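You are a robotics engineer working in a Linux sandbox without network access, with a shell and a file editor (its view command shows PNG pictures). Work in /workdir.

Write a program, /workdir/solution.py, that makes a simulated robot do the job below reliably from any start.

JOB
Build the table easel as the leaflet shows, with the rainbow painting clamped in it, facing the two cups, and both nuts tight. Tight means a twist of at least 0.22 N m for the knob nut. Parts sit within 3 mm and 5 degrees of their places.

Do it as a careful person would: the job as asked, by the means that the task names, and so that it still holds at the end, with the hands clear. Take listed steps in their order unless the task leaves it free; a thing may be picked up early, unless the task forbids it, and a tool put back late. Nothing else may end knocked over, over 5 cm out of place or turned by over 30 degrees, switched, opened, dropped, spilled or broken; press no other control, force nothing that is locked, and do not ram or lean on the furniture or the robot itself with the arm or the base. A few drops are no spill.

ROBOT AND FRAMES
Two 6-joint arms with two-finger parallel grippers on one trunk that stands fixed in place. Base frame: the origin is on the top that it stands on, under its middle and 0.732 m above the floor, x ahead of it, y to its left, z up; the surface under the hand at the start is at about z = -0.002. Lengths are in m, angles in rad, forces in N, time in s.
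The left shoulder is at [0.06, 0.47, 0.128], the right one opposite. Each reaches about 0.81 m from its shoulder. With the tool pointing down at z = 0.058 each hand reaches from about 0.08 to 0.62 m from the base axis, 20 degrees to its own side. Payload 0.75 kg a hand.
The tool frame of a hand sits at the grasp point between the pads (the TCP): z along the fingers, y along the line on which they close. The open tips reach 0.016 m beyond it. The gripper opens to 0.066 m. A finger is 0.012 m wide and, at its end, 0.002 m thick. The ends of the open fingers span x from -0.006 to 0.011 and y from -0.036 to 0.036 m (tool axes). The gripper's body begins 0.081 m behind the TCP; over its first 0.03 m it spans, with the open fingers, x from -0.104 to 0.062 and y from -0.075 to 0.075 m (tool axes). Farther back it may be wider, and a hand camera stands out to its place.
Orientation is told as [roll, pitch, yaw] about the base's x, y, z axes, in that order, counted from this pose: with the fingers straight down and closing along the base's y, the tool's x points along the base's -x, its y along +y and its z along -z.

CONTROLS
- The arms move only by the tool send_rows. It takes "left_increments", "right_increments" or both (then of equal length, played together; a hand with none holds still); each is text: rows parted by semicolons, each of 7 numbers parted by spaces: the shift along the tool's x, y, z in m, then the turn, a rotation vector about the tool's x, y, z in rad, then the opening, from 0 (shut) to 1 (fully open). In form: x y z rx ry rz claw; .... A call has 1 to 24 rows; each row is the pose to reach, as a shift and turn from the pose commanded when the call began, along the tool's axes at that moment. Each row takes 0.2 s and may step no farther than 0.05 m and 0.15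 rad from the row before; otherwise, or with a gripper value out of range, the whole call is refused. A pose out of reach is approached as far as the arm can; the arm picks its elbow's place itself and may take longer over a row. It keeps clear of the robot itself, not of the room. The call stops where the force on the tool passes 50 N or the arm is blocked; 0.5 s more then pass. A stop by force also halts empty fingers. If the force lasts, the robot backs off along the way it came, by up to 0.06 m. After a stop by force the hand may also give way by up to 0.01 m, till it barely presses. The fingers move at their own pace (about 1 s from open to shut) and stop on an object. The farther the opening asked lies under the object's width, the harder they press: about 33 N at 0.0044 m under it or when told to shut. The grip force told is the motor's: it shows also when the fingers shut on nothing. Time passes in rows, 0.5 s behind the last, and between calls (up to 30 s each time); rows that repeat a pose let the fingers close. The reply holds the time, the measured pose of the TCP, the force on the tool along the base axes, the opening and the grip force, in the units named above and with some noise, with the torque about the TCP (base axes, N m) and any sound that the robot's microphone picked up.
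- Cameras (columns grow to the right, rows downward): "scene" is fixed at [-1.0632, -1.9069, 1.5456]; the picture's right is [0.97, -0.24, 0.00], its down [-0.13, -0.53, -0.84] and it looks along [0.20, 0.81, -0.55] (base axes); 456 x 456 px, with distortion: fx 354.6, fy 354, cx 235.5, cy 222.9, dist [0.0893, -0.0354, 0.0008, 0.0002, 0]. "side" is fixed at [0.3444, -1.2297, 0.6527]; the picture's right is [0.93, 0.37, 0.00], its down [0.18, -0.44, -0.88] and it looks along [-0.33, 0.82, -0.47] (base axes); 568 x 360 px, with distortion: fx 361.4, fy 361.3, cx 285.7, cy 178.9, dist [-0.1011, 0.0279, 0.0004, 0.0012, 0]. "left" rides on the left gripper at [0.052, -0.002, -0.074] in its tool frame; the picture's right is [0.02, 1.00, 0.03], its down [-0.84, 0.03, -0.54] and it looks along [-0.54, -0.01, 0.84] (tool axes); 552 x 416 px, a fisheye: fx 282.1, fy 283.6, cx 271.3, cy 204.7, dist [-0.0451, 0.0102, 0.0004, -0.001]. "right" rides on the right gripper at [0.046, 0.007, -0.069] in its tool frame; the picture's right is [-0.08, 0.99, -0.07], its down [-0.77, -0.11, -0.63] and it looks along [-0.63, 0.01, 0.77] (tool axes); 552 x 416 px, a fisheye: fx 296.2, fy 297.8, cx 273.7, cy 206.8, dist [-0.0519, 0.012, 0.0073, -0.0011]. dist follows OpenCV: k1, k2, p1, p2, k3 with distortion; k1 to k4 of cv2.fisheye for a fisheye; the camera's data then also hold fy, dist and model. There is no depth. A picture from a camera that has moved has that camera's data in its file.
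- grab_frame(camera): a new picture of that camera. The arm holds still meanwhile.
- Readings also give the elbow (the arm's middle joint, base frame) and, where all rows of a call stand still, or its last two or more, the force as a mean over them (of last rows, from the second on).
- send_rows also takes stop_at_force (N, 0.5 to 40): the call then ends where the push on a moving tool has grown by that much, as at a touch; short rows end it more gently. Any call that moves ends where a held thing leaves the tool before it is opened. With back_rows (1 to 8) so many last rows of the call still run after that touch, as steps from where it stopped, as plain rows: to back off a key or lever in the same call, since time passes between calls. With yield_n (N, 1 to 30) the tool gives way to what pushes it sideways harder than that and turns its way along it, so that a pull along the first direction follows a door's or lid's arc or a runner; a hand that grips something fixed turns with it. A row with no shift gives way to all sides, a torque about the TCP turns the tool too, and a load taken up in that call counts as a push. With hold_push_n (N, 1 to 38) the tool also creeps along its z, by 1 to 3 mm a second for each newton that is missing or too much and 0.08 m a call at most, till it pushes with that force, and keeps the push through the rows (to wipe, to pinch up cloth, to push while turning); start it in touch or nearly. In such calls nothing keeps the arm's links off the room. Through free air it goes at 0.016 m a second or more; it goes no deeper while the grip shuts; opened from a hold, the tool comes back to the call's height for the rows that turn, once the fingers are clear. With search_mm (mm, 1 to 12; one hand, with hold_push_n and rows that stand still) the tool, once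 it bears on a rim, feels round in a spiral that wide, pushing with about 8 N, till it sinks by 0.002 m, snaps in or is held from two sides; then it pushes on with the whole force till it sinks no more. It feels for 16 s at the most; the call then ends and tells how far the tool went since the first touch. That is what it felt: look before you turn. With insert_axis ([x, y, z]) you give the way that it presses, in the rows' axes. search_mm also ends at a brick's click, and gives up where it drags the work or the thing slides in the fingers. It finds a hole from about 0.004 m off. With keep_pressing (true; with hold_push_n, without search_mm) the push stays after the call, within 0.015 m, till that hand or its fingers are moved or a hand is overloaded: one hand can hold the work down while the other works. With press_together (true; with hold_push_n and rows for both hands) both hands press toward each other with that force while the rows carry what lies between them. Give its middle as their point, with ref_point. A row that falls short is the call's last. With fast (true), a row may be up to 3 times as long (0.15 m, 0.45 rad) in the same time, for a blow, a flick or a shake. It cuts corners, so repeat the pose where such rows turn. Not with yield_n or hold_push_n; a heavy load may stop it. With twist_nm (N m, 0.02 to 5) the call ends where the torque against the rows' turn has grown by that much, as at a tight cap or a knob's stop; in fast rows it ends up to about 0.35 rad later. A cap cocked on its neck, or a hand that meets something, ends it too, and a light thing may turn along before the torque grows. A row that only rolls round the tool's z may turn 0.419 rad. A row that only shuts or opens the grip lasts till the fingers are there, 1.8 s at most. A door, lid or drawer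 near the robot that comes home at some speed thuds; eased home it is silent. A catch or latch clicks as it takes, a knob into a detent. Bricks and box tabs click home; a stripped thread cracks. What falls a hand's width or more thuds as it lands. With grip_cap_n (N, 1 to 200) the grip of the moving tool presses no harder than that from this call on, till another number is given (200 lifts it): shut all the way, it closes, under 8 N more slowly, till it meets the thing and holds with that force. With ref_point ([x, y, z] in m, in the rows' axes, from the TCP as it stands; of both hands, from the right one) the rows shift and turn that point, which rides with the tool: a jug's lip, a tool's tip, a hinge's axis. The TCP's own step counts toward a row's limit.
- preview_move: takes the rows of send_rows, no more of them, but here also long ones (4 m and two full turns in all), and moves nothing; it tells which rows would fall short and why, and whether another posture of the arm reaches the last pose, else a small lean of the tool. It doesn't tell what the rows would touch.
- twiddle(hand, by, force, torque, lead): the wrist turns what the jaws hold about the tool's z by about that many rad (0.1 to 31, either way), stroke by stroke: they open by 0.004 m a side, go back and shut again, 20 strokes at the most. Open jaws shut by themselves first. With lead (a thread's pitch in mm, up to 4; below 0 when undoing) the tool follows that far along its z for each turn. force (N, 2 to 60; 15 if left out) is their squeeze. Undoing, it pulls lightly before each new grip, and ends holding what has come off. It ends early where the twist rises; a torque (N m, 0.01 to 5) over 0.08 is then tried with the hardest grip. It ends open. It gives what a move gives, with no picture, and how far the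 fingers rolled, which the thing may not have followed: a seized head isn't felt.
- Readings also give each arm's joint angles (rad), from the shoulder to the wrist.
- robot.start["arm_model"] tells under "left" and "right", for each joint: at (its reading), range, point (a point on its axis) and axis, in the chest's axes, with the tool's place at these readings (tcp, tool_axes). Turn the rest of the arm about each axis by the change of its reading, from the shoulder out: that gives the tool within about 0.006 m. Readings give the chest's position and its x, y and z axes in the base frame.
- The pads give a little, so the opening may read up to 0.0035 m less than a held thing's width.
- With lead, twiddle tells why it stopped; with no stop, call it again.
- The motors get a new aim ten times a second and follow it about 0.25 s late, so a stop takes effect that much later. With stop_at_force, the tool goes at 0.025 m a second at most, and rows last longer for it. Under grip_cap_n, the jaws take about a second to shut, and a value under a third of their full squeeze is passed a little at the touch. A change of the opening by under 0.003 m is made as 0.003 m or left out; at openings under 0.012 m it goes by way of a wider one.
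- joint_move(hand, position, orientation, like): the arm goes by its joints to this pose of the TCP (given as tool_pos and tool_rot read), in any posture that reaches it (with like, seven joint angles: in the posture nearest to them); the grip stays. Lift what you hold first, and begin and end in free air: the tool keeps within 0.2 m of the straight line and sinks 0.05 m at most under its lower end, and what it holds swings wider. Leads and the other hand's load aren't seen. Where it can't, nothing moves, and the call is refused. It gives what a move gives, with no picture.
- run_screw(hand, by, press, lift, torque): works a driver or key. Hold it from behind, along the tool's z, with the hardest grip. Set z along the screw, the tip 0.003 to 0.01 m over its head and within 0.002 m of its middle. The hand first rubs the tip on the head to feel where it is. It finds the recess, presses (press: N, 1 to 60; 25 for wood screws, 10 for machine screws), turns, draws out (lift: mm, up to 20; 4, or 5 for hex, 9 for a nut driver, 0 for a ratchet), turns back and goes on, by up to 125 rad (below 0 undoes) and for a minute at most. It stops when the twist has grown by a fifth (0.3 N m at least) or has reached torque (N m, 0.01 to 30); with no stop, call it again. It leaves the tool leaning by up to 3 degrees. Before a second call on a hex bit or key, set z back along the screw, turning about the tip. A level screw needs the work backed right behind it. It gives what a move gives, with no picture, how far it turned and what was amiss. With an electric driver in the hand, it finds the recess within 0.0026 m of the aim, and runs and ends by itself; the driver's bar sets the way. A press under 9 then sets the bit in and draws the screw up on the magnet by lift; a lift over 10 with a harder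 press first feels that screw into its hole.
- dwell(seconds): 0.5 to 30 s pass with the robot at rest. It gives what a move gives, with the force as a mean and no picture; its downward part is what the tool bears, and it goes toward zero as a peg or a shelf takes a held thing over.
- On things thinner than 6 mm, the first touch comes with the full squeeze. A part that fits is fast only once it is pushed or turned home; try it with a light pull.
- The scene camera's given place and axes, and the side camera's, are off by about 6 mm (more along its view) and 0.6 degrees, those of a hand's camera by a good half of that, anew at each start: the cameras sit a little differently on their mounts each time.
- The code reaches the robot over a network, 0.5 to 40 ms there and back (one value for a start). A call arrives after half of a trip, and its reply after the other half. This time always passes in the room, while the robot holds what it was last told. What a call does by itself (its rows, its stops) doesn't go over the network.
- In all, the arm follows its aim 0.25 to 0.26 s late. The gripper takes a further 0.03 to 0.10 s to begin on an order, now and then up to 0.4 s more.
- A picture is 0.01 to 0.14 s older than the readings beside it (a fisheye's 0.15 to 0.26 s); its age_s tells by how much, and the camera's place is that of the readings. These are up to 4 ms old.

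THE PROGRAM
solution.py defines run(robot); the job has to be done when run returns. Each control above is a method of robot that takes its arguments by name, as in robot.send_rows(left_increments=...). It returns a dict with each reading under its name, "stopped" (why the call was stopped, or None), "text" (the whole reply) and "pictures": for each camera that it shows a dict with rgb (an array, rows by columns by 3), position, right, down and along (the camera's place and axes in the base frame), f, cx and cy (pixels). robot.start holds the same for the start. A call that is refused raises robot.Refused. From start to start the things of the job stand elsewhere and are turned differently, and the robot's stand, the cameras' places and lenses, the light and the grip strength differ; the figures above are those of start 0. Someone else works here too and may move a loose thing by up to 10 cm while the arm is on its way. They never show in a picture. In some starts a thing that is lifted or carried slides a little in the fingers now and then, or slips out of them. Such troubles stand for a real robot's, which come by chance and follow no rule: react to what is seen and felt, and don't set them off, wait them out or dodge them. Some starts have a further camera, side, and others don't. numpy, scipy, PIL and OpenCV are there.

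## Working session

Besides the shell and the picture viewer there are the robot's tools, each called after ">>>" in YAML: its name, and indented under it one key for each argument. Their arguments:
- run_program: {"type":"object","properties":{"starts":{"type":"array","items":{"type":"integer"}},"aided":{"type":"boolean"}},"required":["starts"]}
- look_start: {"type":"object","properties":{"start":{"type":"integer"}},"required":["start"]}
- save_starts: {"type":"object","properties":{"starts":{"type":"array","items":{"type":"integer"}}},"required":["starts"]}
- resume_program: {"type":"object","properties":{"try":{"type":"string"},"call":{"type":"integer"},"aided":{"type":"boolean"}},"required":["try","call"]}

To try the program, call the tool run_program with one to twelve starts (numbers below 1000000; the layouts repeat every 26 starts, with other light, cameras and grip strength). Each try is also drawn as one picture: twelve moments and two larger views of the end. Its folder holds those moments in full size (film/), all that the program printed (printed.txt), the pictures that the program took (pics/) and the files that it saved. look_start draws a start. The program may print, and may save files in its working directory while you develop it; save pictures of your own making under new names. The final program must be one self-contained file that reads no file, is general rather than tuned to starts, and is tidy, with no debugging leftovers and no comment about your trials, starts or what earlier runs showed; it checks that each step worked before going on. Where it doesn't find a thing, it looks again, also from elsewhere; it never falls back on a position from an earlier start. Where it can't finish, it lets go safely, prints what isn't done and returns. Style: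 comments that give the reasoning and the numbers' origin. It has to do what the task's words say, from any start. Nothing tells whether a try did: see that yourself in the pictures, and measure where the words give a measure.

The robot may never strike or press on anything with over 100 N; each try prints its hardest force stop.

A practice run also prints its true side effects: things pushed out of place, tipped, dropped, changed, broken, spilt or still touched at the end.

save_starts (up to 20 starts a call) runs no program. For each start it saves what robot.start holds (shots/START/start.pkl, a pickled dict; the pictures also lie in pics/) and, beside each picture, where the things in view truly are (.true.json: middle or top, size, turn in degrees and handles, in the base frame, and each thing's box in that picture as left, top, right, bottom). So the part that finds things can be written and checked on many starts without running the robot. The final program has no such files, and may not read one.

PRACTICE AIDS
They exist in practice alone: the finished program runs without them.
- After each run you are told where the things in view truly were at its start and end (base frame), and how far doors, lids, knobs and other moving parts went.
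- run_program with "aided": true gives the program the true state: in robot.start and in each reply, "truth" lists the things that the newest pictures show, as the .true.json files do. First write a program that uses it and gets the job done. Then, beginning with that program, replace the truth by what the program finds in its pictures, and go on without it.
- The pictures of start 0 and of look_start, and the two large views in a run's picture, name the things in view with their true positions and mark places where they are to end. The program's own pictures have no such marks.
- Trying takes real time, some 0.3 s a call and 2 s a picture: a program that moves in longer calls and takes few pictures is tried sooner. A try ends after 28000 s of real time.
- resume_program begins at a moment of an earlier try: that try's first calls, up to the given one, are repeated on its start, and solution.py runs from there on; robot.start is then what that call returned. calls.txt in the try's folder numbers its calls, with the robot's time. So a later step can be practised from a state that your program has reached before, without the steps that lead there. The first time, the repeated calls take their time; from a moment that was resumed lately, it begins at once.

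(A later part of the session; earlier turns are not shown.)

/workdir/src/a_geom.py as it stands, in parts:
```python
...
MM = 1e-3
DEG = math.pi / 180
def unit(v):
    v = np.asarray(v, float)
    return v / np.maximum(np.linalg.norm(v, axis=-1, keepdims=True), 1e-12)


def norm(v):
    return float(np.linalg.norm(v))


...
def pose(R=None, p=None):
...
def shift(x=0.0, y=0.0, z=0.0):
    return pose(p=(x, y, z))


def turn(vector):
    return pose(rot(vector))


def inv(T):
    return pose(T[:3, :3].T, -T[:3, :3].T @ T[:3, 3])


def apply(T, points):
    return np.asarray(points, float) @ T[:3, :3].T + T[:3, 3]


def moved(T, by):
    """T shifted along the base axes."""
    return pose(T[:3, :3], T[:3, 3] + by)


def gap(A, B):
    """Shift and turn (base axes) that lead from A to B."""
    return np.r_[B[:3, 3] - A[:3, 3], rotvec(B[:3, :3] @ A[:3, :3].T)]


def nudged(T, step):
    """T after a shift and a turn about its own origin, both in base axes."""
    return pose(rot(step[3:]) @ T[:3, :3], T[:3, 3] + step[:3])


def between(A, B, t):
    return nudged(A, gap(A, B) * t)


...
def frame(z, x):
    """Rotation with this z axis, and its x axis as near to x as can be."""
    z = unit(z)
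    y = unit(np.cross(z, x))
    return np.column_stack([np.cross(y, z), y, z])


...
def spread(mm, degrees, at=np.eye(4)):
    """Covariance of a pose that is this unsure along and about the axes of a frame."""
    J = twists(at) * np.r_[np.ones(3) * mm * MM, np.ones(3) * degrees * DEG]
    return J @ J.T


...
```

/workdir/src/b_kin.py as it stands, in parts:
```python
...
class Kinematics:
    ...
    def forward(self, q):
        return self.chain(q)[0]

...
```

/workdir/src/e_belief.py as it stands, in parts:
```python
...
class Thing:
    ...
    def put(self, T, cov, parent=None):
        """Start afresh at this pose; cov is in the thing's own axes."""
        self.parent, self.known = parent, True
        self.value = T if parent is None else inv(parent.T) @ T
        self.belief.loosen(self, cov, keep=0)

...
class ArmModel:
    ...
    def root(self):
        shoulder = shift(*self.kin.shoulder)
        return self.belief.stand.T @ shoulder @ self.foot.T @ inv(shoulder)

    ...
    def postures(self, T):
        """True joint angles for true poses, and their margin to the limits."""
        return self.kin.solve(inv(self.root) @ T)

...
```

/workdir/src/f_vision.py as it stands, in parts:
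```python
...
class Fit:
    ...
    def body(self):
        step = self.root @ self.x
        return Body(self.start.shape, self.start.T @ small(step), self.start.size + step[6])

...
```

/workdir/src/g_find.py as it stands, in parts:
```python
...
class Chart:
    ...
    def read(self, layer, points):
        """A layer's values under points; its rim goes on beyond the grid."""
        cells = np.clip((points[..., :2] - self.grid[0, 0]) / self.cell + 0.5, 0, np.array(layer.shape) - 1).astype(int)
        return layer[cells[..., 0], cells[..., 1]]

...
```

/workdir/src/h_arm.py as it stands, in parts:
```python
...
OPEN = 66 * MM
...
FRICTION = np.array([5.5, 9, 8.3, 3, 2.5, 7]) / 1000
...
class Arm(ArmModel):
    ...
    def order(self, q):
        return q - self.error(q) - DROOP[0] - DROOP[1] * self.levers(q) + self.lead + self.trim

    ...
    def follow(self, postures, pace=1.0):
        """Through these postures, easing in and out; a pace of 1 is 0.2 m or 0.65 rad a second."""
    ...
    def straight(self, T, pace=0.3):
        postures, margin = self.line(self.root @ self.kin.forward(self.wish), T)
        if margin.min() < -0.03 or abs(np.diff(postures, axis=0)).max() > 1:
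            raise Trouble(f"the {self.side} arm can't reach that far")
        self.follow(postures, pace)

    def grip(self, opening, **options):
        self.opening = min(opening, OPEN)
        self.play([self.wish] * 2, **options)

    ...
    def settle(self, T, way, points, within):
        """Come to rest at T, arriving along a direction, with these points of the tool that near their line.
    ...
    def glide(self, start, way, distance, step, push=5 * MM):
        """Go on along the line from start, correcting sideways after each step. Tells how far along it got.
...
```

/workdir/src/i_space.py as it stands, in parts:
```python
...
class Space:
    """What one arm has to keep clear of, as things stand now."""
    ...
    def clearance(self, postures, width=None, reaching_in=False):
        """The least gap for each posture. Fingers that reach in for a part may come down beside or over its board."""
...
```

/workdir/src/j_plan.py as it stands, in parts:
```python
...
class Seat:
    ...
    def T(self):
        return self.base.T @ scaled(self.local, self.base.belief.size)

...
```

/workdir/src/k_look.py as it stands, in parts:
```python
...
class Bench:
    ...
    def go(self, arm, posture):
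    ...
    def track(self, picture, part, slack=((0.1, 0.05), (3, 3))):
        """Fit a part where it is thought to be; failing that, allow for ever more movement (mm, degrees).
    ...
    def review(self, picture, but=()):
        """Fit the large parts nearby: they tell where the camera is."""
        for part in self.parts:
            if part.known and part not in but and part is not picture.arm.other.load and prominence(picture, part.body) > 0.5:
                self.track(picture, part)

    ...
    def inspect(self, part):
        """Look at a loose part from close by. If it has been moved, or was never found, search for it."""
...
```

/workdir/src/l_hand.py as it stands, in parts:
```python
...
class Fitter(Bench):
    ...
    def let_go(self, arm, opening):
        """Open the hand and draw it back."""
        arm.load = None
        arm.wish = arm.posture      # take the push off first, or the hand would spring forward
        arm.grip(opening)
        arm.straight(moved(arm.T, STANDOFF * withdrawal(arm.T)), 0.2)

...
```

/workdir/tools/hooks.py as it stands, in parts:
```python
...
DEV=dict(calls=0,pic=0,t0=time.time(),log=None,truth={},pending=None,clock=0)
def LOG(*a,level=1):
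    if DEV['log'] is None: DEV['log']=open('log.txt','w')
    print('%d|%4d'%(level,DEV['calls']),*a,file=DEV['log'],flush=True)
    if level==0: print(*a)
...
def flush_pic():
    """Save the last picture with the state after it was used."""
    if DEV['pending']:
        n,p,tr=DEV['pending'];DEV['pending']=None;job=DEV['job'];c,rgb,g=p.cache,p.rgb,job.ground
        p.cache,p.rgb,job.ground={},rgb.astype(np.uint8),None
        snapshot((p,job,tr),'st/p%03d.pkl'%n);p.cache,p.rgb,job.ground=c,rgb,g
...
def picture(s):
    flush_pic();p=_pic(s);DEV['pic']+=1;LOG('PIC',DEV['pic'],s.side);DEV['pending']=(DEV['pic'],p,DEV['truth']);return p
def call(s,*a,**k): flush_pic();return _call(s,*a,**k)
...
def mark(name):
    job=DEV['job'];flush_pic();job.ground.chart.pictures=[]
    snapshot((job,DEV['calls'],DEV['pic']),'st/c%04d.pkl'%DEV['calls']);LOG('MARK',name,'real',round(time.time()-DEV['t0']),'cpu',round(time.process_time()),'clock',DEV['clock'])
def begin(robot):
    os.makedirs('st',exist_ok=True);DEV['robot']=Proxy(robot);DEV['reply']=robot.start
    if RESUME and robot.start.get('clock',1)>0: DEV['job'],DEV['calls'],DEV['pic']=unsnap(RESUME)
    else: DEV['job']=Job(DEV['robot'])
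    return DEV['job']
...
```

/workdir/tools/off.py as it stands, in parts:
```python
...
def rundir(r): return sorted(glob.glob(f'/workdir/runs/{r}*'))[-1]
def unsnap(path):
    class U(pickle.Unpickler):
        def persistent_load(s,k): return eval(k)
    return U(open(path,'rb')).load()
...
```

>>> run_program:
  starts: [20,8,10]
  aided: true

```text
start 20: the program ran to its end; ended at 145 s after 66 calls; force stops 0; side effects: none; picture: runs/030_start20/film.png
truly, at the start (base frame, m): easel base middle [0.328, 0.06, 0.015], turned -67.0 degrees; upright middle [0.292, 0.394, 0.023], turned 167.0 degrees; upright middle [0.362, 0.393, 0.016], turned 125.0 degrees; ledge peg middle [0.228, 0.428, 0.013], turned 169.0 degrees; ledge peg middle [0.213, 0.348, 0.013], turned -11.0 degrees; foot rail middle [0.19, -0.288, 0.005], turned 94.0 degrees; ledge middle [0.302, -0.235, 0.013], turned -92.0 degrees; rainbow painting middle [0.459, 0.259, 0.005], turned -67.0 degrees; clamp bar middle [0.383, -0.237, 0.012], turned -86.0 degrees; head rail middle [0.569, -0.368, 0.003], turned -169.0 degrees; steel cup middle [0.344, -0.456, 0.012], turned -7.0 degrees; steel cup middle [0.206, -0.473, 0.012], turned -163.0 degrees; knob nut middle [0.14, 0.18, 0.004], turned 0.0 degrees; knob nut middle [0.15, 0.011, 0.004], turned -21.0 degrees; clamp rest middle [0.384, -0.217, 0.004], turned -91.0 degrees; leaflet middle [0.561, -0.028, 0.13], turned -90.0 degrees
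truly, at the end (base frame, m): easel base middle [0.328, 0.06, 0.015], turned -67.0 degrees; upright middle [0.292, 0.394, 0.023], turned 167.0 degrees; upright middle [0.362, 0.393, 0.016], turned 125.0 degrees; foot rail middle [0.19, -0.288, 0.005], turned 94.0 degrees; ledge middle [0.302, -0.235, 0.013], turned -92.0 degrees; rainbow painting middle [0.459, 0.259, 0.005], turned -67.0 degrees; clamp bar middle [0.383, -0.237, 0.012], turned -86.0 degrees; head rail middle [0.569, -0.368, 0.003], turned -169.0 degrees; steel cup middle [0.344, -0.456, 0.012], turned -7.0 degrees; steel cup middle [0.206, -0.473, 0.012], turned -163.0 degrees; slotted block middle [0.542, 0.302, 0.007], turned -65.0 degrees; upright board middle [0.312, 0.404, 0.005], turned -97.0 degrees; peg board middle [0.213, 0.347, 0.003], turned -101.0 degrees; top block middle [0.231, -0.587, 0.008], turned -106.0 degrees; drive roller middle [0.381, -0.669, 0.019], turned -38.0 degrees; spacer block middle [0.276, -0.688, 0.013], turned -119.0 degrees
['nut']
[[-0.4   0.    0.92  0.46]
 [ 0.92 -0.    0.4   0.26]
 [ 0.    1.   -0.    0.01]
 [ 0.    0.    0.    1.  ]]
[[-0.4   0.01  0.92  0.46]
 [ 0.92 -0.01  0.4   0.26]
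 [ 0.01  1.   -0.    0.01]
 [ 0.    0.    0.    1.  ]]

start 8: the program ran to its end; ended at 141 s after 67 calls; force stops 0; side effects: none; picture: runs/030_start8/film.png
truly, at the start (base frame, m): easel base middle [0.38, 0.09, 0.014], turned -99.0 degrees; upright middle [0.383, 0.336, 0.023], turned 163.0 degrees; upright middle [0.43, 0.343, 0.02], turned -92.0 degrees; ledge peg middle [0.264, -0.222, 0.012], turned -16.0 degrees; ledge peg middle [0.292, -0.113, 0.012], turned 172.0 degrees; foot rail middle [0.116, -0.12, 0.005], turned 89.0 degrees; ledge middle [0.248, 0.387, 0.012], turned 59.0 degrees; rainbow painting middle [0.507, 0.268, 0.009], turned -80.0 degrees; clamp bar middle [0.315, -0.451, 0.004], turned -154.0 degrees; head rail middle [0.132, -0.344, 0.003], turned 9.0 degrees; steel cup middle [0.272, -0.338, 0.011], turned 128.0 degrees; steel cup middle [0.469, -0.302, 0.011], turned -93.0 degrees; knob nut middle [0.181, -0.064, 0.004], turned 115.0 degrees; knob nut middle [0.191, 0.155, 0.004], turned -90.0 degrees; peg board middle [0.287, -0.137, 0.002], turned 74.0 degrees; clamp rest middle [0.39, -0.215, 0.003], turned -102.0 degrees
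truly, at the end (base frame, m): easel base middle [0.315, 0.089, 0.014], turned -98.0 degrees; upright middle [0.383, 0.336, 0.023], turned 163.0 degrees; upright middle [0.43, 0.343, 0.02], turned -92.0 degrees; ledge peg middle [0.264, -0.222, 0.012], turned -16.0 degrees; ledge peg middle [0.292, -0.113, 0.012], turned 172.0 degrees; foot rail middle [0.116, -0.12, 0.005], turned 89.0 degrees; ledge middle [0.248, 0.387, 0.012], turned 59.0 degrees; rainbow painting middle [0.507, 0.268, 0.009], turned -80.0 degrees; clamp bar middle [0.315, -0.451, 0.004], turned -154.0 degrees; head rail middle [0.132, -0.344, 0.003], turned 9.0 degrees; steel cup middle [0.272, -0.338, 0.011], turned 128.0 degrees; steel cup middle [0.469, -0.302, 0.011], turned -93.0 degrees; knob nut middle [0.191, 0.155, 0.004], turned -90.0 degrees; upright board middle [0.404, 0.346, 0.005], turned -92.0 degrees; slotted block middle [0.606, 0.287, 0.006], turned -91.0 degrees; drive roller middle [0.338, -0.648, 0.019], turned -31.0 degrees
[]
[[-0.18  0.07  0.98  0.51]
 [ 0.98 -0.01  0.18  0.27]
 [ 0.02  1.   -0.07  0.01]
 [ 0.    0.    0.    1.  ]]
[[-0.18  0.08  0.98  0.51]
 [ 0.98 -0.    0.18  0.27]
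 [ 0.02  1.   -0.07  0.01]
 [ 0.    0.    0.    1.  ]]

start 10: the program ran to its end; ended at 137 s after 63 calls; force stops 0; side effects: none; picture: runs/030_start10/film.png
truly, at the start (base frame, m): easel base middle [0.233, -0.053, 0.013], turned -171.0 degrees; upright middle [0.312, 0.185, 0.022], turned 180.0 degrees; upright middle [0.339, 0.199, 0.022], turned -142.0 degrees; ledge peg middle [0.15, 0.223, 0.012], turned 175.0 degrees; ledge peg middle [0.144, 0.145, 0.012], turned -4.0 degrees; foot rail middle [0.197, -0.307, 0.004], turned -44.0 degrees; ledge middle [0.34, -0.255, 0.011], turned -94.0 degrees; rainbow painting middle [0.413, 0.213, 0.009], turned -87.0 degrees; clamp bar middle [0.454, -0.272, 0.008], turned -84.0 degrees; head rail middle [0.428, -0.485, 0.002], turned -81.0 degrees; steel cup middle [0.35, -0.573, 0.011], turned -121.0 degrees; steel cup middle [0.35, -0.505, 0.011], turned 169.0 degrees; knob nut middle [0.215, 0.105, 0.003], turned -150.0 degrees; knob nut middle [0.28, 0.397, 0.003], turned -27.0 degrees; upright board middle [0.341, 0.192, 0.004], turned -80.0 degrees; peg board middle [0.145, 0.144, 0.002], turned -94.0 degrees
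truly, at the end (base frame, m): easel base middle [0.233, -0.053, 0.013], turned -171.0 degrees; upright middle [0.312, 0.185, 0.022], turned 180.0 degrees; upright middle [0.339, 0.199, 0.022], turned -142.0 degrees; foot rail middle [0.197, -0.307, 0.004], turned -44.0 degrees; ledge middle [0.34, -0.255, 0.011], turned -94.0 degrees; rainbow painting middle [0.413, 0.213, 0.009], turned -87.0 degrees; clamp bar middle [0.454, -0.272, 0.008], turned -84.0 degrees; head rail middle [0.428, -0.485, 0.002], turned -81.0 degrees; steel cup middle [0.35, -0.573, 0.011], turned -121.0 degrees; steel cup middle [0.35, -0.505, 0.011], turned 169.0 degrees; knob nut middle [0.215, 0.105, 0.003], turned -150.0 degrees; upright board middle [0.341, 0.192, 0.004], turned -80.0 degrees; slotted block middle [0.505, 0.228, 0.006], turned -111.0 degrees; peg board middle [0.145, 0.144, 0.002], turned -94.0 degrees; top block middle [0.302, -0.677, 0.006], turned -72.0 degrees; spacer block middle [0.342, -0.8, 0.011], turned -85.0 degrees
[]
[[-0.04  0.1   0.99  0.41]
 [ 1.    0.    0.04  0.21]
 [ 0.    1.   -0.1   0.01]
 [ 0.    0.    0.    1.  ]]
[[-0.04  0.1   0.99  0.41]
 [ 1.    0.01  0.04  0.21]
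 [-0.    0.99 -0.1   0.01]
 [ 0.    0.    0.    1.  ]]
```

```bash
cd /workdir; for s in 20 8 10; do grep -e MARK -e painting runs/030_start$s/log.txt | cut -c1-120 | awk 'NR<7||/MARK/'; done
```

```text
2|  40 painting cand 0.88 [465. 260.  10.] 115 0.93
2|  40 painting cand 0.49 [ 627. -290.   10.] 180 0.28
2|  40 painting cand 0.49 [ 627. -290.   10.] 0 0.29
2|  46   fit painting 0.1 114 0.95 1.2
1|  62 MARK surveyed real 147 cpu 45 clock 135.5
2|  66   fit painting 0.1 187 1.0 2.0
1|  66 MARK inspected real 154 cpu 46 clock 144.8
2|  40 painting cand 0.76 [510. 270.   9.] 102 0.94
2|  40 painting cand 0.58 [ 58. 642.   9.] 85 0.37
2|  40 painting cand 0.56 [520. 285.   9.] 12 0.71
2|  40 painting cand 0.53 [ 355. -668.    9.] 61 0.33
2|  40 painting cand 0.51 [363. 385.  53.] 85 0.27
2|  40 painting cand 0.51 [35. 68. 53.] -6 0.21
1|  63 MARK surveyed real 151 cpu 47 clock 130.9
1|  67 MARK inspected real 158 cpu 49 clock 140.7
2|  40 painting cand 0.72 [412. 207.   9.] 94 0.88
2|  56   fit painting 0.1 60 0.83 1.8
1|  60 MARK surveyed real 144 cpu 45 clock 129.0
2|  63   fit painting 0.1 90 0.99 2.1
2|  63 painting cand 0.69 [413. 207.   9.] 94 0.95
2|  63 painting cand 0.44 [403. 222.  53.] 41 0.06
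1|  63 MARK inspected real 150 cpu 47 clock 136.7
```

```bash
cd /workdir && cat > tmp/t.py <<'E'
from off import *
for f in sorted(glob.glob(rundir('030_start8')+'/st/p*')):
    p,job,tr=unsnap(f)
    print(f[-7:-4],p.arm.side,p.arm.T[:3,3],[t['centre'] for t in tr if t['name']=='easel base'],job.base.body.middle*1e3)
E
tools/py tmp/t.py; grep -e 'fit base' -e PIC runs/030_start8/log.txt | tail -32 | tr '\n' ';'
```

```text
001 left [0.22 0.59 0.28] [[0.38, 0.09, 0.014]] [  0. -21.  18.]
002 left [0.26 0.44 0.28] [[0.38, 0.09, 0.014]] [  0. -21.  18.]
003 left [0.19 0.32 0.28] [[0.38, 0.09, 0.014]] [  0. -21.  18.]
004 left [0.05 0.27 0.28] [[0.38, 0.09, 0.014]] [  0. -21.  18.]
005 left [0.12 0.14 0.29] [[0.38, 0.09, 0.014]] [  0. -21.  18.]
006 left [0.25 0.2  0.29] [[0.38, 0.09, 0.014]] [  0. -21.  18.]
007 left [0.36 0.31 0.29] [[0.38, 0.09, 0.014]] [  0. -21.  18.]
008 left [0.4  0.47 0.29] [[0.38, 0.09, 0.014]] [  0. -21.  18.]
009 left [0.35 0.63 0.29] [[0.38, 0.09, 0.014]] [  0. -21.  18.]
010 right [ 0.22 -0.59  0.28] [[0.38, 0.09, 0.014]] [  0. -21.  18.]
011 right [ 0.26 -0.44  0.28] [[0.38, 0.09, 0.014]] [  0. -21.  18.]
012 right [ 0.19 -0.32  0.28] [[0.38, 0.09, 0.014]] [  0. -21.  18.]
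013 right [ 0.05 -0.27  0.28] [[0.38, 0.09, 0.014]] [  0. -21.  18.]
014 right [ 0.12 -0.14  0.29] [[0.38, 0.09, 0.014]] [  0. -21.  18.]
015 right [ 0.25 -0.2   0.29] [[0.38, 0.09, 0.014]] [  0. -21.  18.]
016 right [ 0.36 -0.31  0.29] [[0.38, 0.09, 0.014]] [  0. -21.  18.]
017 right [ 0.4  -0.47  0.29] [[0.38, 0.09, 0.014]] [  0. -21.  18.]
018 right [ 0.35 -0.63  0.29] [[0.38, 0.09, 0.014]] [382.98  92.61  16.92]
019 left [0.44 0.2  0.09] [[0.38, 0.09, 0.014]] [382.66  92.77  16.95]
020 left [0.34 0.05 0.15] [[0.38, 0.09, 0.014]] [382.29  92.69  16.93]
021 left [0.33 0.19 0.13] [[0.38, 0.09, 0.014]] [382.4   92.88  16.84]
022 left [0.42 0.1  0.16] [[0.38, 0.09, 0.014]] [382.35  92.82  16.83]
023 right [ 0.4  -0.01  0.1 ] [[0.317, 0.089, 0.014]] [382.34  92.61  16.84]
024 right [0.32 0.04 0.13] [[0.315, 0.089, 0.014]] [382.36  92.64  16.86]
025 right [0.26 0.04 0.12] [[0.315, 0.089, 0.014]] [382.3   92.55  16.87]
026 right [ 0.44 -0.01  0.12] [[0.315, 0.089, 0.014]] [382.28  92.54  16.86]
027 left [0.48 0.31 0.1 ] [[0.315, 0.089, 0.014]] [382.34  92.57  16.87]
1|  20 PIC 8 left;1|  22 PIC 9 left;1|  24 PIC 10 right;1|  26 PIC 11 right;1|  28 PIC 12 right;1|  30 PIC 13 right;1|  32 PIC 14 right;1|  34 PIC 15 right;1|  36 PIC 16 right;1|  38 PIC 17 right;1|  40 PIC 18 right;1|  43 PIC 19 left;2|  43   fit base 0.1 675 0.87 2.3;1|  46 PIC 20 left;2|  46   fit base 0.1 443 0.96 1.5;1|  48 PIC 21 left;2|  48   fit base 0.1 667 0.87 1.5;1|  51 PIC 22 left;2|  51   fit base 0.1 569 0.88 1.0;1|  55 PIC 23 right;2|  55   fit base 0.1 668 0.08 1.5;2|  55   fit base 3 671 0.09 4.0;1|  58 PIC 24 right;2|  58   fit base 0.1 691 0.07 3.8;2|  58   fit base 3 647 0.15 4.2;1|  60 PIC 25 right;2|  60   fit base 0.1 652 0.04 5.0;2|  60   fit base 3 622 0.12 3.2;1|  63 PIC 26 right;2|  63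   fit base 0.1 531 0.1 1.3;2|  63   fit base 3 564 0.07 2.6;1|  67 PIC 27 left;
```

```bash
cd /workdir && tools/py tools/off.py 030_start8 22,23,24 "f=1,cols=3,raw=False"; grep SAID runs/030_start8/log.txt; sed -n 50,60p runs/030_start8/calls.txt
```

```text
50 103.6 s send_rows
51 103.6 s grab_frame
52 108.2 s send_rows
53 111.3 s send_rows
54 114.0 s send_rows
55 114.0 s grab_frame
56 118.1 s send_rows
57 121.0 s send_rows
58 121.0 s grab_frame
59 123.8 s send_rows
60 123.8 s grab_frame
```

View /workdir/tmp/a.png

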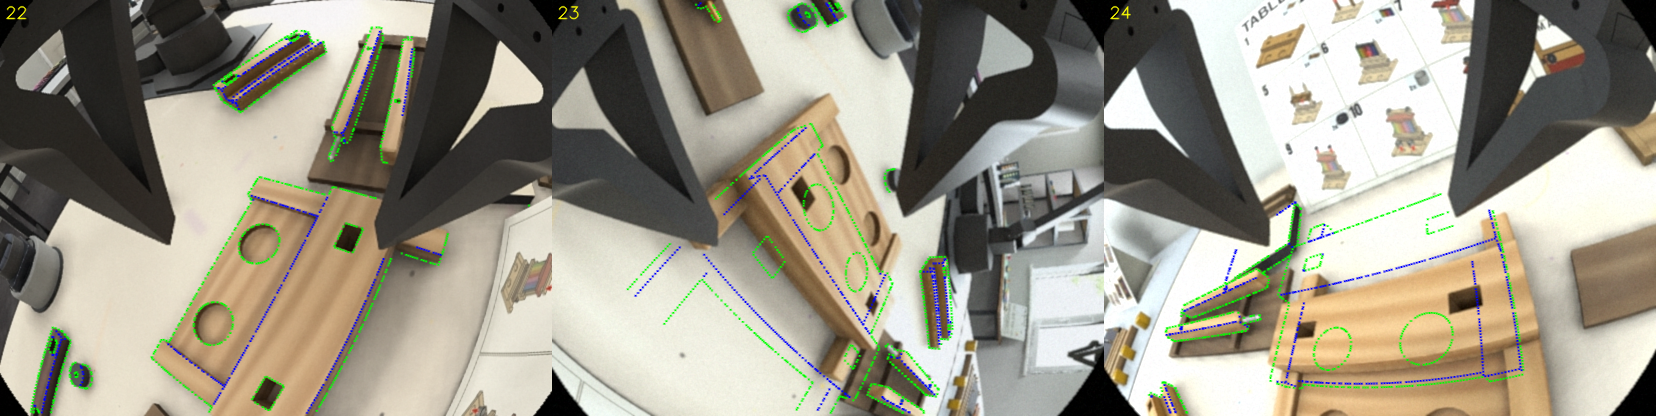

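```bash
cd /workdir && cat > exp/j5.py <<'E'
def run(robot):
    job=begin(robot)
    try:
        part=[p for p in job.parts if p.name=='painting'][0];arm=job.arms[0];s=job.belief.size
        def look(tag):
            arm.picture();r=DEV['reply']
            LOG(tag,[(t['centre'],t['yaw'],t.get('tilt')) for t in DEV['truth'] if 'paint' in t['name']],arm.width,r['left_grasp_force'],arm.T[:3,3]*1e3,level=0)
        # painting axes: y up, z away from the robot
        tip=np.array([4.5,0,16])*MM
        z=unit([0,-1,1]);mid=np.array([-20,8-5.5,-51+5.5])*MM*s
        best=None
        for sx in (1,-1):
            hold=pose(frame(z,sx*X),mid)@shift(*-tip);q,m=arm.postures(part.T@hold)
            c=Space(arm,job.ground,but=[part]).clearance(q,.02,True)[0];LOG(sx,m,c,level=0)
            if best is None or min(m,c*50)>best[0]: best=min(m,c*50),hold
        hold=best[1];T=part.T@hold;out=-T[:3,2]
        arm.grip(.019);job.go(arm,arm.postures(moved(T,.03*out))[0])
        for i in range(2):
            job.review(arm.picture());start=moved(part.T@hold,.012*out);arm.settle(start,-out,[tip],.6*MM)
        LOG(arm.glide(start,-out,.012,.004,push=.004));look('there');mark('there')
        arm.grip(0,grip_cap_n=12);look('shut')
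        for i in range(3):
            arm.straight(moved(arm.T,.008*Z),.1);look('up')
        arm.call('dwell',seconds=10);look('dwelt')
    except Exception: LOG(traceback.format_exc()[-500:],level=0)
    flush_pic()
E
tools/res 030_start20 66 exp/j5.py
```

```text
2185 lines
```

>>> resume_program:
  try: "030_start20"
  call: 66
  aided: true

```text
start 20: the program ran to its end; ended at 169 s after 16 calls; force stops 0; side effects: the hand isn't clear of ea canvas; picture: runs/031_start20/film.png
truly, at the start (base frame, m): easel base middle [0.328, 0.06, 0.015], turned -67.0 degrees; upright middle [0.292, 0.394, 0.023], turned 167.0 degrees; upright middle [0.362, 0.393, 0.016], turned 125.0 degrees; ledge peg middle [0.228, 0.428, 0.013], turned 169.0 degrees; ledge peg middle [0.213, 0.348, 0.013], turned -11.0 degrees; foot rail middle [0.19, -0.288, 0.005], turned 94.0 degrees; ledge middle [0.302, -0.235, 0.013], turned -92.0 degrees; rainbow painting middle [0.459, 0.259, 0.005], turned -67.0 degrees; clamp bar middle [0.383, -0.237, 0.012], turned -86.0 degrees; head rail middle [0.569, -0.368, 0.003], turned -169.0 degrees; steel cup middle [0.344, -0.456, 0.012], turned -7.0 degrees; steel cup middle [0.206, -0.473, 0.012], turned -163.0 degrees; knob nut middle [0.14, 0.18, 0.004], turned 0.0 degrees; knob nut middle [0.15, 0.011, 0.004], turned -21.0 degrees; clamp rest middle [0.384, -0.217, 0.004], turned -91.0 degrees; leaflet middle [0.561, -0.028, 0.13], turned -90.0 degrees
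truly, at the end (base frame, m): easel base middle [0.329, 0.058, 0.015], turned -68.0 degrees; upright middle [0.292, 0.394, 0.023], turned 167.0 degrees; upright middle [0.362, 0.393, 0.016], turned 125.0 degrees; ledge peg middle [0.228, 0.428, 0.013], turned 169.0 degrees; foot rail middle [0.19, -0.288, 0.005], turned 94.0 degrees; ledge middle [0.302, -0.235, 0.013], turned -92.0 degrees; rainbow painting middle [0.47, 0.26, 0.005], turned -67.0 degrees; clamp bar middle [0.383, -0.237, 0.012], turned -86.0 degrees; head rail middle [0.569, -0.368, 0.003], turned -169.0 degrees; steel cup middle [0.344, -0.456, 0.012], turned -7.0 degrees; steel cup middle [0.206, -0.473, 0.012], turned -163.0 degrees; slotted block middle [0.542, 0.302, 0.007], turned -65.0 degrees; upright board middle [0.312, 0.404, 0.005], turned -97.0 degrees; peg board middle [0.213, 0.347, 0.003], turned -101.0 degrees; top block middle [0.231, -0.587, 0.008], turned -106.0 degrees; leaflet middle [0.561, -0.028, 0.13], turned -90.0 degrees
1 0.3775227452051721 -0.01671331877175186
-1 0.3717549133846937 -0.01025317871517502
there [([0.459, 0.259, 0.005], -67.0, 90)] 0.0185 0.0 [419.32 223.25  22.4 ]
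shut [([0.467, 0.259, 0.005], -67.0, 90)] 0.0044 7.3 [422.15 222.31  25.85]
send_rows", **rows, **options)
    ~~~~~~~~~^^^^^^^^^^^^^^^^^^^^^^^^^^^^^^^^
  File "solution.py", line 2144, in call
    def call(s,*a,**k): flush_pic();return _call(s,*a,**k)
                                           ~~~~~^^^^^^^^^^
  File "solution.py", line 1229, in call
    raise Trouble(f"the {self.side} arm was stopped: {reply['stopped']}")
<run_path>.Trouble: the left arm was stopped: stopped in row 2 (left hand): the held thing left the tool; the commanded pose is now the measured one
```

```bash
cd /workdir && tools/lg 031 0 999 1 | head -12; tools/py tools/off.py 031 30,31 "f=1.6,cols=2,raw=True"
```

```text
  66 1 0.3775227452051721 -0.01671331877175186
  66 -1 0.3717549133846937 -0.01025317871517502
  70 PIC 28 left
  73 settle 3 0.6 0.6
  74 PIC 29 left
  75 settle 1 0.1 1.2
  78 0.011667915871986151
  79 PIC 30 left
  79 there [([0.459, 0.259, 0.005], -67.0, 90)] 0.0185 0.0 [419.32 223.25  22.4 ]
  79 MARK there real 86 cpu 1 clock 166.5
  81 PIC 31 left
  81 shut [([0.467, 0.259, 0.005], -67.0, 90)] 0.0044 7.3 [422.15 222.31  25.85]
```

View /workdir/tmp/a.png

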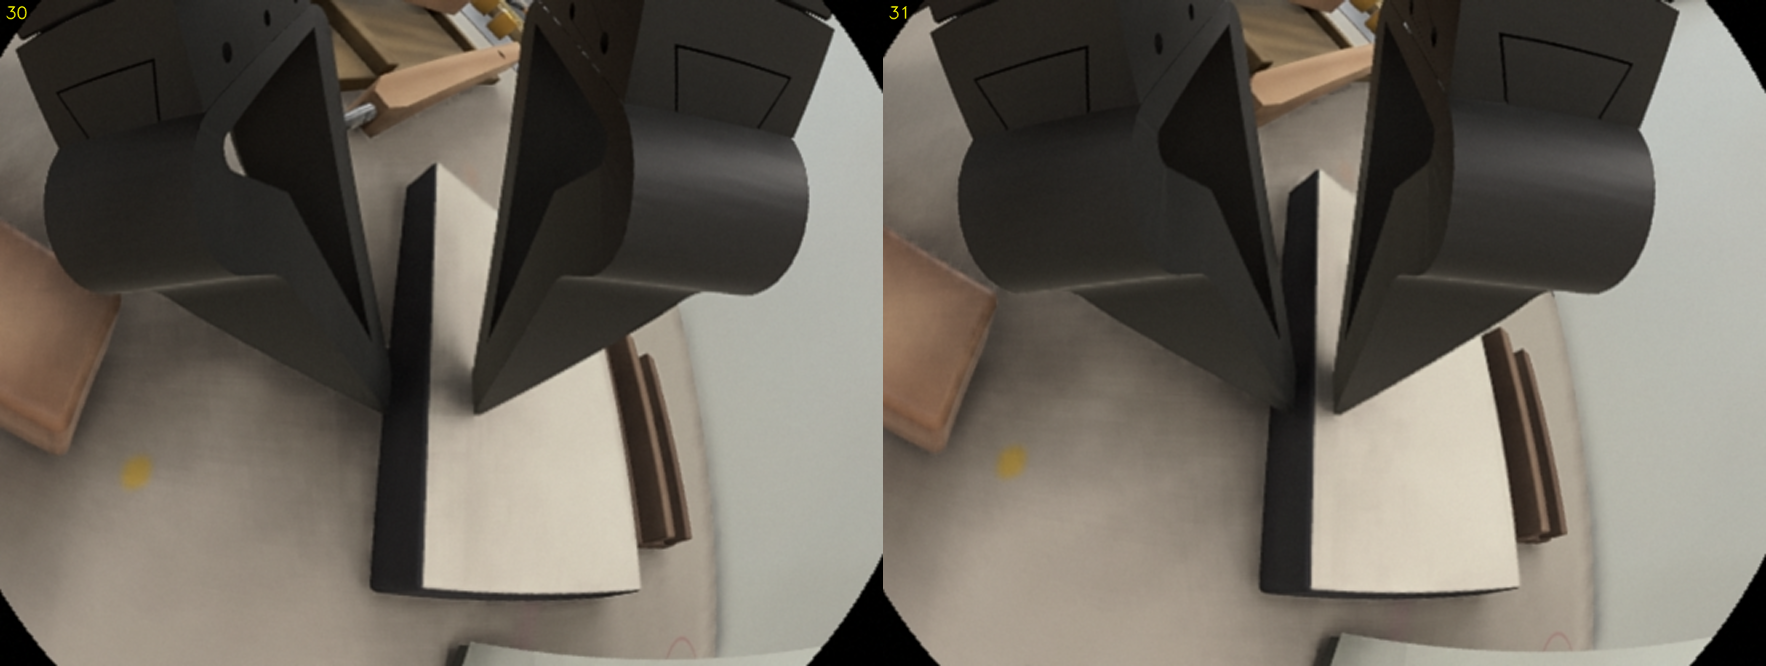

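```bash
cd /workdir && cat > exp/j5.py <<'E'
def run(robot):
    job=begin(robot)
    try:
        part=[p for p in job.parts if p.name=='painting'][0];arm=job.arms[0];s=job.belief.size
        def look(tag):
            p=arm.picture();r=DEV['reply']
            LOG(tag,[(t['centre'],t['yaw'],t.get('tilt')) for t in DEV['truth'] if 'paint' in t['name']],arm.width,r['left_grasp_force'],arm.T[:3,3]*1e3,r['left_contact_force'],level=0);return p
        tip=np.array([4.5,0,16])*MM
        def press(T,by):
            job.go(arm,arm.postures(moved(T,.03*Z))[0]);start=moved(T,.006*Z);arm.settle(start,-Z,[tip],.8*MM)
            LOG('gone',arm.glide(start,-Z,.02,.003,push=by),level=0)
        if part.T[1,3]<.3:
            hold=pose(frame(-Y,-Z),8*s*MM*Y)@shift(*-tip)
            press(part.T@hold,.005);look('pressed')
            T0=part.T;W=arm.root@arm.kin.forward(arm.wish)
            route=[nudged(T0,np.array(d)) for d in ([-.012,.03,0,0,0,0],[-.02,.07,0,0,0,-.05],[-.01,.12,0,0,0,-.2],[.015,.18,0,0,0,-.45])]
            arm.follow(arm.postures(np.array(route)@inv(T0)@W)[0],.2);look('dragged')
            part.kind.rests[1].put(part,route[-1],8,6);job.let_go(arm,OPEN);job.inspect(part);mark('dragged')
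        L,H=102*MM*s,16*MM*s
        pivot=part.T@shift(0,-H/2,-L/2)
        def tool(theta,a):
            A,B=np.array([0,H,L-a]),np.array([0,4*MM,L])
            y=unit(A-B);z=np.cross(SX*X,y);y=y*np.sign(-z[1]);z=z*np.sign(-z[1])
            return pivot@turn(-theta*X)@pose(np.column_stack([SX*X,y,z]),(A+B)/2)@shift(*-tip),norm(A-B)
        th=np.linspace(0,90,25)[1:]*DEG;a=np.linspace(60,22,25)[1:]*MM
        best=[]
        for SX in (1,-1):
            q,m=arm.postures(np.array([tool(*v)[0] for v in zip(th,a)]));c=Space(arm,job.ground,but=[part]).clearance(q,.04,True)
            LOG(SX,m.min(),c.min(),c[-1],level=0);best.append(m.min())
        SX=(1,-1)[np.argmax(best)]
        T,w=tool(0,.060)
        press(T,.005);look('there');mark('there')
        off=gap(T,arm.root@arm.kin.forward(arm.wish))[2]*Z;LOG(off,level=0)
        arm.grip(w-.001)
        for k in range(0,24,6):
            rows=[];
            for t,aa in list(zip(th,a))[k:k+6]:
                T,w=tool(t,aa);q=arm.postures(moved(T,off))[0];arm.lead,arm.wish=np.clip(arm.lead+3*(q-arm.wish),-FRICTION,FRICTION),q
                aim=arm.kin.forward(arm.order(q));rows.append(arm.rows(np.array([aim]),w-.001)['left_increments']);arm.opening=w-.001
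            arm.aim=aim;arm.call('send_rows',left_increments=';'.join(rows));look(round(t/DEG))
        job.let_go(arm,.04);look('end')
    except Exception: LOG(traceback.format_exc()[-300:],level=0)
    flush_pic()
E
tools/res 030_start20 66 exp/j5.py
```

```text
2202 lines
```

>>> resume_program:
  try: "030_start20"
  call: 66
  aided: true

```text
start 20: the program ran to its end; ended at 191 s after 33 calls; force stops 0; side effects: none; picture: runs/032_start20/film.png
truly, at the start (base frame, m): easel base middle [0.328, 0.06, 0.015], turned -67.0 degrees; upright middle [0.292, 0.394, 0.023], turned 167.0 degrees; upright middle [0.362, 0.393, 0.016], turned 125.0 degrees; ledge peg middle [0.228, 0.428, 0.013], turned 169.0 degrees; ledge peg middle [0.213, 0.348, 0.013], turned -11.0 degrees; foot rail middle [0.19, -0.288, 0.005], turned 94.0 degrees; ledge middle [0.302, -0.235, 0.013], turned -92.0 degrees; rainbow painting middle [0.459, 0.259, 0.005], turned -67.0 degrees; clamp bar middle [0.383, -0.237, 0.012], turned -86.0 degrees; head rail middle [0.569, -0.368, 0.003], turned -169.0 degrees; steel cup middle [0.344, -0.456, 0.012], turned -7.0 degrees; steel cup middle [0.206, -0.473, 0.012], turned -163.0 degrees; knob nut middle [0.14, 0.18, 0.004], turned 0.0 degrees; knob nut middle [0.15, 0.011, 0.004], turned -21.0 degrees; clamp rest middle [0.384, -0.217, 0.004], turned -91.0 degrees; leaflet middle [0.561, -0.028, 0.13], turned -90.0 degrees
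truly, at the end (base frame, m): easel base middle [0.328, 0.06, 0.015], turned -67.0 degrees; upright middle [0.292, 0.394, 0.023], turned 169.0 degrees; upright middle [0.362, 0.393, 0.016], turned 125.0 degrees; foot rail middle [0.19, -0.288, 0.005], turned 94.0 degrees; ledge middle [0.302, -0.235, 0.013], turned -92.0 degrees; rainbow painting middle [0.463, 0.434, 0.005], turned -92.0 degrees; clamp bar middle [0.383, -0.237, 0.012], turned -86.0 degrees; head rail middle [0.569, -0.368, 0.003], turned -169.0 degrees; steel cup middle [0.344, -0.456, 0.012], turned -7.0 degrees; steel cup middle [0.206, -0.473, 0.012], turned -163.0 degrees; upright board middle [0.312, 0.404, 0.005], turned -97.0 degrees; slotted block middle [0.559, 0.308, 0.007], turned -82.0 degrees; peg board middle [0.213, 0.347, 0.003], turned -101.0 degrees; top block middle [0.231, -0.587, 0.008], turned -106.0 degrees; drive roller middle [0.381, -0.669, 0.019], turned -38.0 degrees; spacer block middle [0.276, -0.688, 0.013], turned -119.0 degrees
gone 0.004879135197056336
pressed [([0.46, 0.259, 0.005], -67.0, 90)] 0.0659 0.0 [469.43 260.95  32.87] [-4.0, 3.8, 8.6]
dragged [([0.478, 0.434, 0.005], -92.0, 90)] 0.0659 0.0 [486.42 436.05  33.39] [-6.7, -1.9, 6.5]
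1 -0.02665491363863228 0.012341345820971673 0.03133995562314007
-1 -0.03834460860965139 0.01234134582097151 0.03134518647292192
gone 0.007059301060031831
there [([0.479, 0.435, 0.005], -92.0, 90)] 0.0659 0.1 [504.76 430.35  25.72] [3.1, -0.7, 13.6]
[-0.   -0.   -0.01]
22 [([0.473, 0.435, 0.021], -92.0, 109)] 0.0548 13.5 [495.42 431.28  51.32] [4.9, 0.9, 6.5]
45 [([0.461, 0.435, 0.036], -92.0, 131)] 0.0448 8.0 [476.27 431.35  75.35] [5.3, -0.2, 3.5]
68 [([0.444, 0.436, 0.045], -92.0, 150)] 0.0348 2.8 [450.06 431.6   91.75] [6.5, -1.4, 3.0]
90 [([0.443, 0.435, 0.045], -92.0, 152)] 0.0329 6.7 [447.96 430.79  92.69] [5.4, -1.1, 2.5]
et_go
    arm.straight(moved(arm.T, STANDOFF * withdrawal(arm.T)), 0.2)
    ~~~~~~~~~~~~^^^^^^^^^^^^^^^^^^^^^^^^^^^^^^^^^^^^^^^^^^^^^^^^^
  File "solution.py", line 1281, in straight
    raise Trouble(f"the {self.side} arm can't reach that far")
<run_path>.Trouble: the left arm can't reach that far
```

```bash
cd /workdir && grep -e MARK -e SAID runs/032_start20/log.txt | cut -c1-300; sed -i 's/a=np.linspace(60,22,25)/a=np.linspace(60,12,25)/' exp/j5.py; tools/res 032_start20 $(grep 'MARK dragged' runs/032_start20/log.txt | awk '{print $2}') exp/j5.py
```

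```text
1|  80 MARK dragged real 18 cpu 2 clock 165.2
1|  89 MARK there real 26 cpu 2 clock 179.1
1|  95 SAID send_rows ["left hand out of reach, approached as far as the arm can: row 6 (row 6: the arm can't take that pose from this posture; short by 0.004 m and 0.035 rad)"] None
1|  97 SAID send_rows ["left hand out of reach, approached as far as the arm can: row 1 (row 1: the arm can't take that pose from this posture; short by 0.007 m and 0.07 rad)"] None
1|  99 SAID send_rows ['heard: thud'] None
2202 lines
```

>>> resume_program:
  try: "032_start20"
  call: 80
  aided: true

```text
start 20: the program ran to its end; ended at 196 s after 22 calls; force stops 0; side effects: none; picture: runs/033_start20/film.png
truly, at the start (base frame, m): easel base middle [0.328, 0.06, 0.015], turned -67.0 degrees; upright middle [0.292, 0.394, 0.023], turned 167.0 degrees; upright middle [0.362, 0.393, 0.016], turned 125.0 degrees; ledge peg middle [0.228, 0.428, 0.013], turned 169.0 degrees; ledge peg middle [0.213, 0.348, 0.013], turned -11.0 degrees; foot rail middle [0.19, -0.288, 0.005], turned 94.0 degrees; ledge middle [0.302, -0.235, 0.013], turned -92.0 degrees; rainbow painting middle [0.459, 0.259, 0.005], turned -67.0 degrees; clamp bar middle [0.383, -0.237, 0.012], turned -86.0 degrees; head rail middle [0.569, -0.368, 0.003], turned -169.0 degrees; steel cup middle [0.344, -0.456, 0.012], turned -7.0 degrees; steel cup middle [0.206, -0.473, 0.012], turned -163.0 degrees; knob nut middle [0.14, 0.18, 0.004], turned 0.0 degrees; knob nut middle [0.15, 0.011, 0.004], turned -21.0 degrees; clamp rest middle [0.384, -0.217, 0.004], turned -91.0 degrees; leaflet middle [0.561, -0.028, 0.13], turned -90.0 degrees
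truly, at the end (base frame, m): easel base middle [0.328, 0.06, 0.015], turned -67.0 degrees; upright middle [0.292, 0.394, 0.023], turned 169.0 degrees; upright middle [0.362, 0.393, 0.016], turned 125.0 degrees; ledge peg middle [0.213, 0.348, 0.013], turned -11.0 degrees; foot rail middle [0.19, -0.288, 0.005], turned 94.0 degrees; ledge middle [0.302, -0.235, 0.013], turned -92.0 degrees; rainbow painting middle [0.438, 0.436, 0.005], turned -92.0 degrees; clamp bar middle [0.383, -0.237, 0.012], turned -86.0 degrees; head rail middle [0.569, -0.368, 0.003], turned -169.0 degrees; steel cup middle [0.344, -0.456, 0.012], turned -7.0 degrees; steel cup middle [0.206, -0.473, 0.012], turned -163.0 degrees; upright board middle [0.312, 0.404, 0.005], turned -97.0 degrees; peg board middle [0.213, 0.347, 0.003], turned -101.0 degrees; slotted block middle [0.559, 0.308, 0.007], turned -82.0 degrees; top block middle [0.231, -0.587, 0.008], turned -106.0 degrees; drive roller middle [0.381, -0.669, 0.019], turned -38.0 degrees
1 -0.0014446194261345385 0.012319446029868434 0.04
-1 -0.010009504435743624 0.012319446029868569 0.04
gone 0.007852408472721922
there [([0.479, 0.435, 0.005], -92.0, 90)] 0.0659 0.1 [503.98 430.92  24.93] [-0.4, -0.3, 13.7]
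[-0.   -0.   -0.01]
22 [([0.473, 0.435, 0.02], -92.0, 107)] 0.0518 11.4 [496.17 431.07  50.37] [4.8, 1.0, 5.3]
45 [([0.46, 0.435, 0.034], -92.0, 128)] 0.0389 5.8 [478.67 431.7   76.06] [6.8, 0.2, 1.8]
68 [([0.438, 0.436, 0.043], -92.0, 145)] 0.0263 2.2 [448.71 432.41  93.94] [6.4, 0.3, 1.3]
90 [([0.438, 0.436, 0.005], -92.0, 90)] 0.0155 0.1 [411.28 433.38  99.61] [4.9, -1.2, -1.3]
end [([0.438, 0.436, 0.005], -92.0, 90)] 0.0396 0.1 [397.82 433.28 125.63] [1.0, -0.8, -4.5]
```

```bash
cd /workdir && python3 - <<'E'
s=open('exp/j5.py').read()
s=s.replace("if part.T[1,3]<.3:","if abs(part.T[0,2])>.8:").replace("([-.012,.03,0,0,0,0],[-.02,.07,0,0,0,-.05],[-.01,.12,0,0,0,-.2],[.015,.18,0,0,0,-.45])","([0,0,0,0,0,-.4],[0,0,0,0,0,-1.3])")
i=s.index("        off=gap(T");j=s.index("        job.let_go(arm,.04)")
s=s[:i]+'''        arm.grip(w-.001);edge=np.array([0,-H/2,-L/2])
        for k in range(9):
            now=math.atan2(part.T[2,2],part.T[2,1])
            if now>88*DEG: break
            more=min(20*DEG,91*DEG-now);P=apply(part.T,edge)*[1,1,0];axis=-part.T[:3,0]
            M=lambda t: shift(*P)@turn(axis*more*t)@shift(*-P)
            fwd=np.cross(axis,Z);T0=arm.T;W=arm.root@arm.kin.forward(arm.wish)
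            goal=pose(W[:3,:3],T0[:3,3]-8*MM*Z+4*MM*fwd*(now<50*DEG))
            rows=[];w0=arm.width
            for t in np.linspace(0,1,5)[1:]:
                q=arm.postures(M(t)@between(W,goal,t))[0];arm.lead,arm.wish=np.clip(arm.lead+3*(q-arm.wish),-FRICTION,FRICTION),q
                arm.opening=w0-.0031 if now<35*DEG else arm.opening
                aim=arm.kin.forward(arm.order(q));rows.append(arm.rows(np.array([aim]),arm.opening)['left_increments'])
            arm.aim=aim;arm.call('send_rows',left_increments=';'.join(rows))
            part.put(arm.T@inv(T0)@part.T,spread((1,4,4),(5,1,1)))
            q=job.track(look(k),part);LOG('fit',q,math.atan2(part.T[2,2],part.T[2,1])/DEG,apply(part.T,edge)*1e3,apply(inv(part.T)@arm.T,[tip+arm.width/2*Y,tip-arm.width/2*Y]).ravel()*1e3,level=0)
'''+s[j:]
s=s.replace("a=np.linspace(60,12,25)","a=np.linspace(60,50,25)").replace("job.let_go(arm,.04)","job.let_go(arm,OPEN)").replace("[0,4*MM,L]","[0,3*MM,L]")
open('exp/j5.py','w').write(s)
E
tools/res 032_start20 80 exp/j5.py
```

```text
2210 lines
```

>>> resume_program:
  try: "032_start20"
  call: 80
  aided: true

```text
start 20: the program ran to its end; ended at 227 s after 38 calls; force stops 1, the hardest at 50 N; side effects: ea rest is still touched; picture: runs/034_start20/film.png
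truly, at the start (base frame, m): easel base middle [0.328, 0.06, 0.015], turned -67.0 degrees; upright middle [0.292, 0.394, 0.023], turned 167.0 degrees; upright middle [0.362, 0.393, 0.016], turned 125.0 degrees; ledge peg middle [0.228, 0.428, 0.013], turned 169.0 degrees; ledge peg middle [0.213, 0.348, 0.013], turned -11.0 degrees; foot rail middle [0.19, -0.288, 0.005], turned 94.0 degrees; ledge middle [0.302, -0.235, 0.013], turned -92.0 degrees; rainbow painting middle [0.459, 0.259, 0.005], turned -67.0 degrees; clamp bar middle [0.383, -0.237, 0.012], turned -86.0 degrees; head rail middle [0.569, -0.368, 0.003], turned -169.0 degrees; steel cup middle [0.344, -0.456, 0.012], turned -7.0 degrees; steel cup middle [0.206, -0.473, 0.012], turned -163.0 degrees; knob nut middle [0.14, 0.18, 0.004], turned 0.0 degrees; knob nut middle [0.15, 0.011, 0.004], turned -21.0 degrees; clamp rest middle [0.384, -0.217, 0.004], turned -91.0 degrees; leaflet middle [0.561, -0.028, 0.13], turned -90.0 degrees
truly, at the end (base frame, m): easel base middle [0.328, 0.06, 0.015], turned -67.0 degrees; upright middle [0.294, 0.392, 0.023], turned -161.0 degrees; upright middle [0.368, 0.395, 0.004], turned -179.0 degrees; foot rail middle [0.19, -0.288, 0.005], turned 94.0 degrees; ledge middle [0.302, -0.235, 0.013], turned -92.0 degrees; rainbow painting middle [0.454, 0.454, 0.005], turned -110.0 degrees; clamp bar middle [0.383, -0.237, 0.012], turned -86.0 degrees; head rail middle [0.569, -0.368, 0.003], turned -169.0 degrees; steel cup middle [0.344, -0.456, 0.012], turned -7.0 degrees; steel cup middle [0.206, -0.473, 0.012], turned -163.0 degrees; upright board middle [0.313, 0.404, 0.005], turned -89.0 degrees; slotted block middle [0.559, 0.308, 0.007], turned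 -82.0 degrees; peg board middle [0.21, 0.347, 0.003], turned -99.0 degrees; top block middle [0.231, -0.587, 0.008], turned -106.0 degrees; drive roller middle [0.381, -0.669, 0.019], turned -38.0 degrees; spacer block middle [0.276, -0.688, 0.013], turned -119.0 degrees
gone 0.006225420536876802
pressed [([0.481, 0.434, 0.005], -92.0, 90)] 0.0659 0.1 [487.8  434.99  33.27] [-0.3, 0.7, 13.8]
dragged [([0.458, 0.451, 0.005], -109.0, 90)] 0.0659 0.1 [485.36 427.77  34.5 ] [7.3, -2.4, 6.8]
1 -0.04455925886268863 -0.017420264735990464 -0.017420264735990464
-1 0.09056066848912207 -0.017114766624042318 -0.017114766624042318
gone 0.005608805847345591
there [([0.458, 0.451, 0.005], -109.0, 90)] 0.0659 0.0 [483.78 450.79  25.64] [-2.3, -0.2, 14.5]
0 [([0.457, 0.452, 0.015], -109.0, 102)] 0.0636 5.9 [475.41 453.54  45.76] [5.0, -1.7, 6.0]
fit 0.9817228896946164 13.08427588454811 [415.72 469.64   0.26] [  0.23   8.7  -12.62  -0.33   4.03  50.81]
1 [([0.453, 0.454, 0.005], -110.0, 90)] 0.0618 0.1 [459.05 461.27  55.04] [5.5, -0.7, -1.9]
fit 0.7926700472544261 34.810892215102655 [412.87 468.47 -22.1 ] [ 4.46 17.11  0.02  4.05 10.05 61.42]
2 [([0.453, 0.454, 0.005], -110.0, 90)] 0.0588 0.1 [438.45 470.59  58.47] [5.1, 0.8, -1.2]
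fit 0.5685105444287897 57.825901849286495 [429.57 464.59 -25.31] [ 4.44 21.39 -9.06  3.32 10.47 48.71]
3 [([0.454, 0.454, 0.005], -110.0, 90)] 0.0588 0.1 [429.93 479.2   64.32] [-2.2, -1.9, 33.1]
fit 0.15591117833142829 81.48104206047726 [454.44 463.01 -13.71] [ 4.44 21.39 -9.06  3.32 10.47 48.71]
 line 1229, in call
    raise Trouble(f"the {self.side} arm was stopped: {reply['stopped']}")
<run_path>.Trouble: the left arm was stopped: stopped in row 4 (left hand): the force on the tool passed its limit at 50 N (the readings are from after the stop); the commanded pose is now the measured one
```

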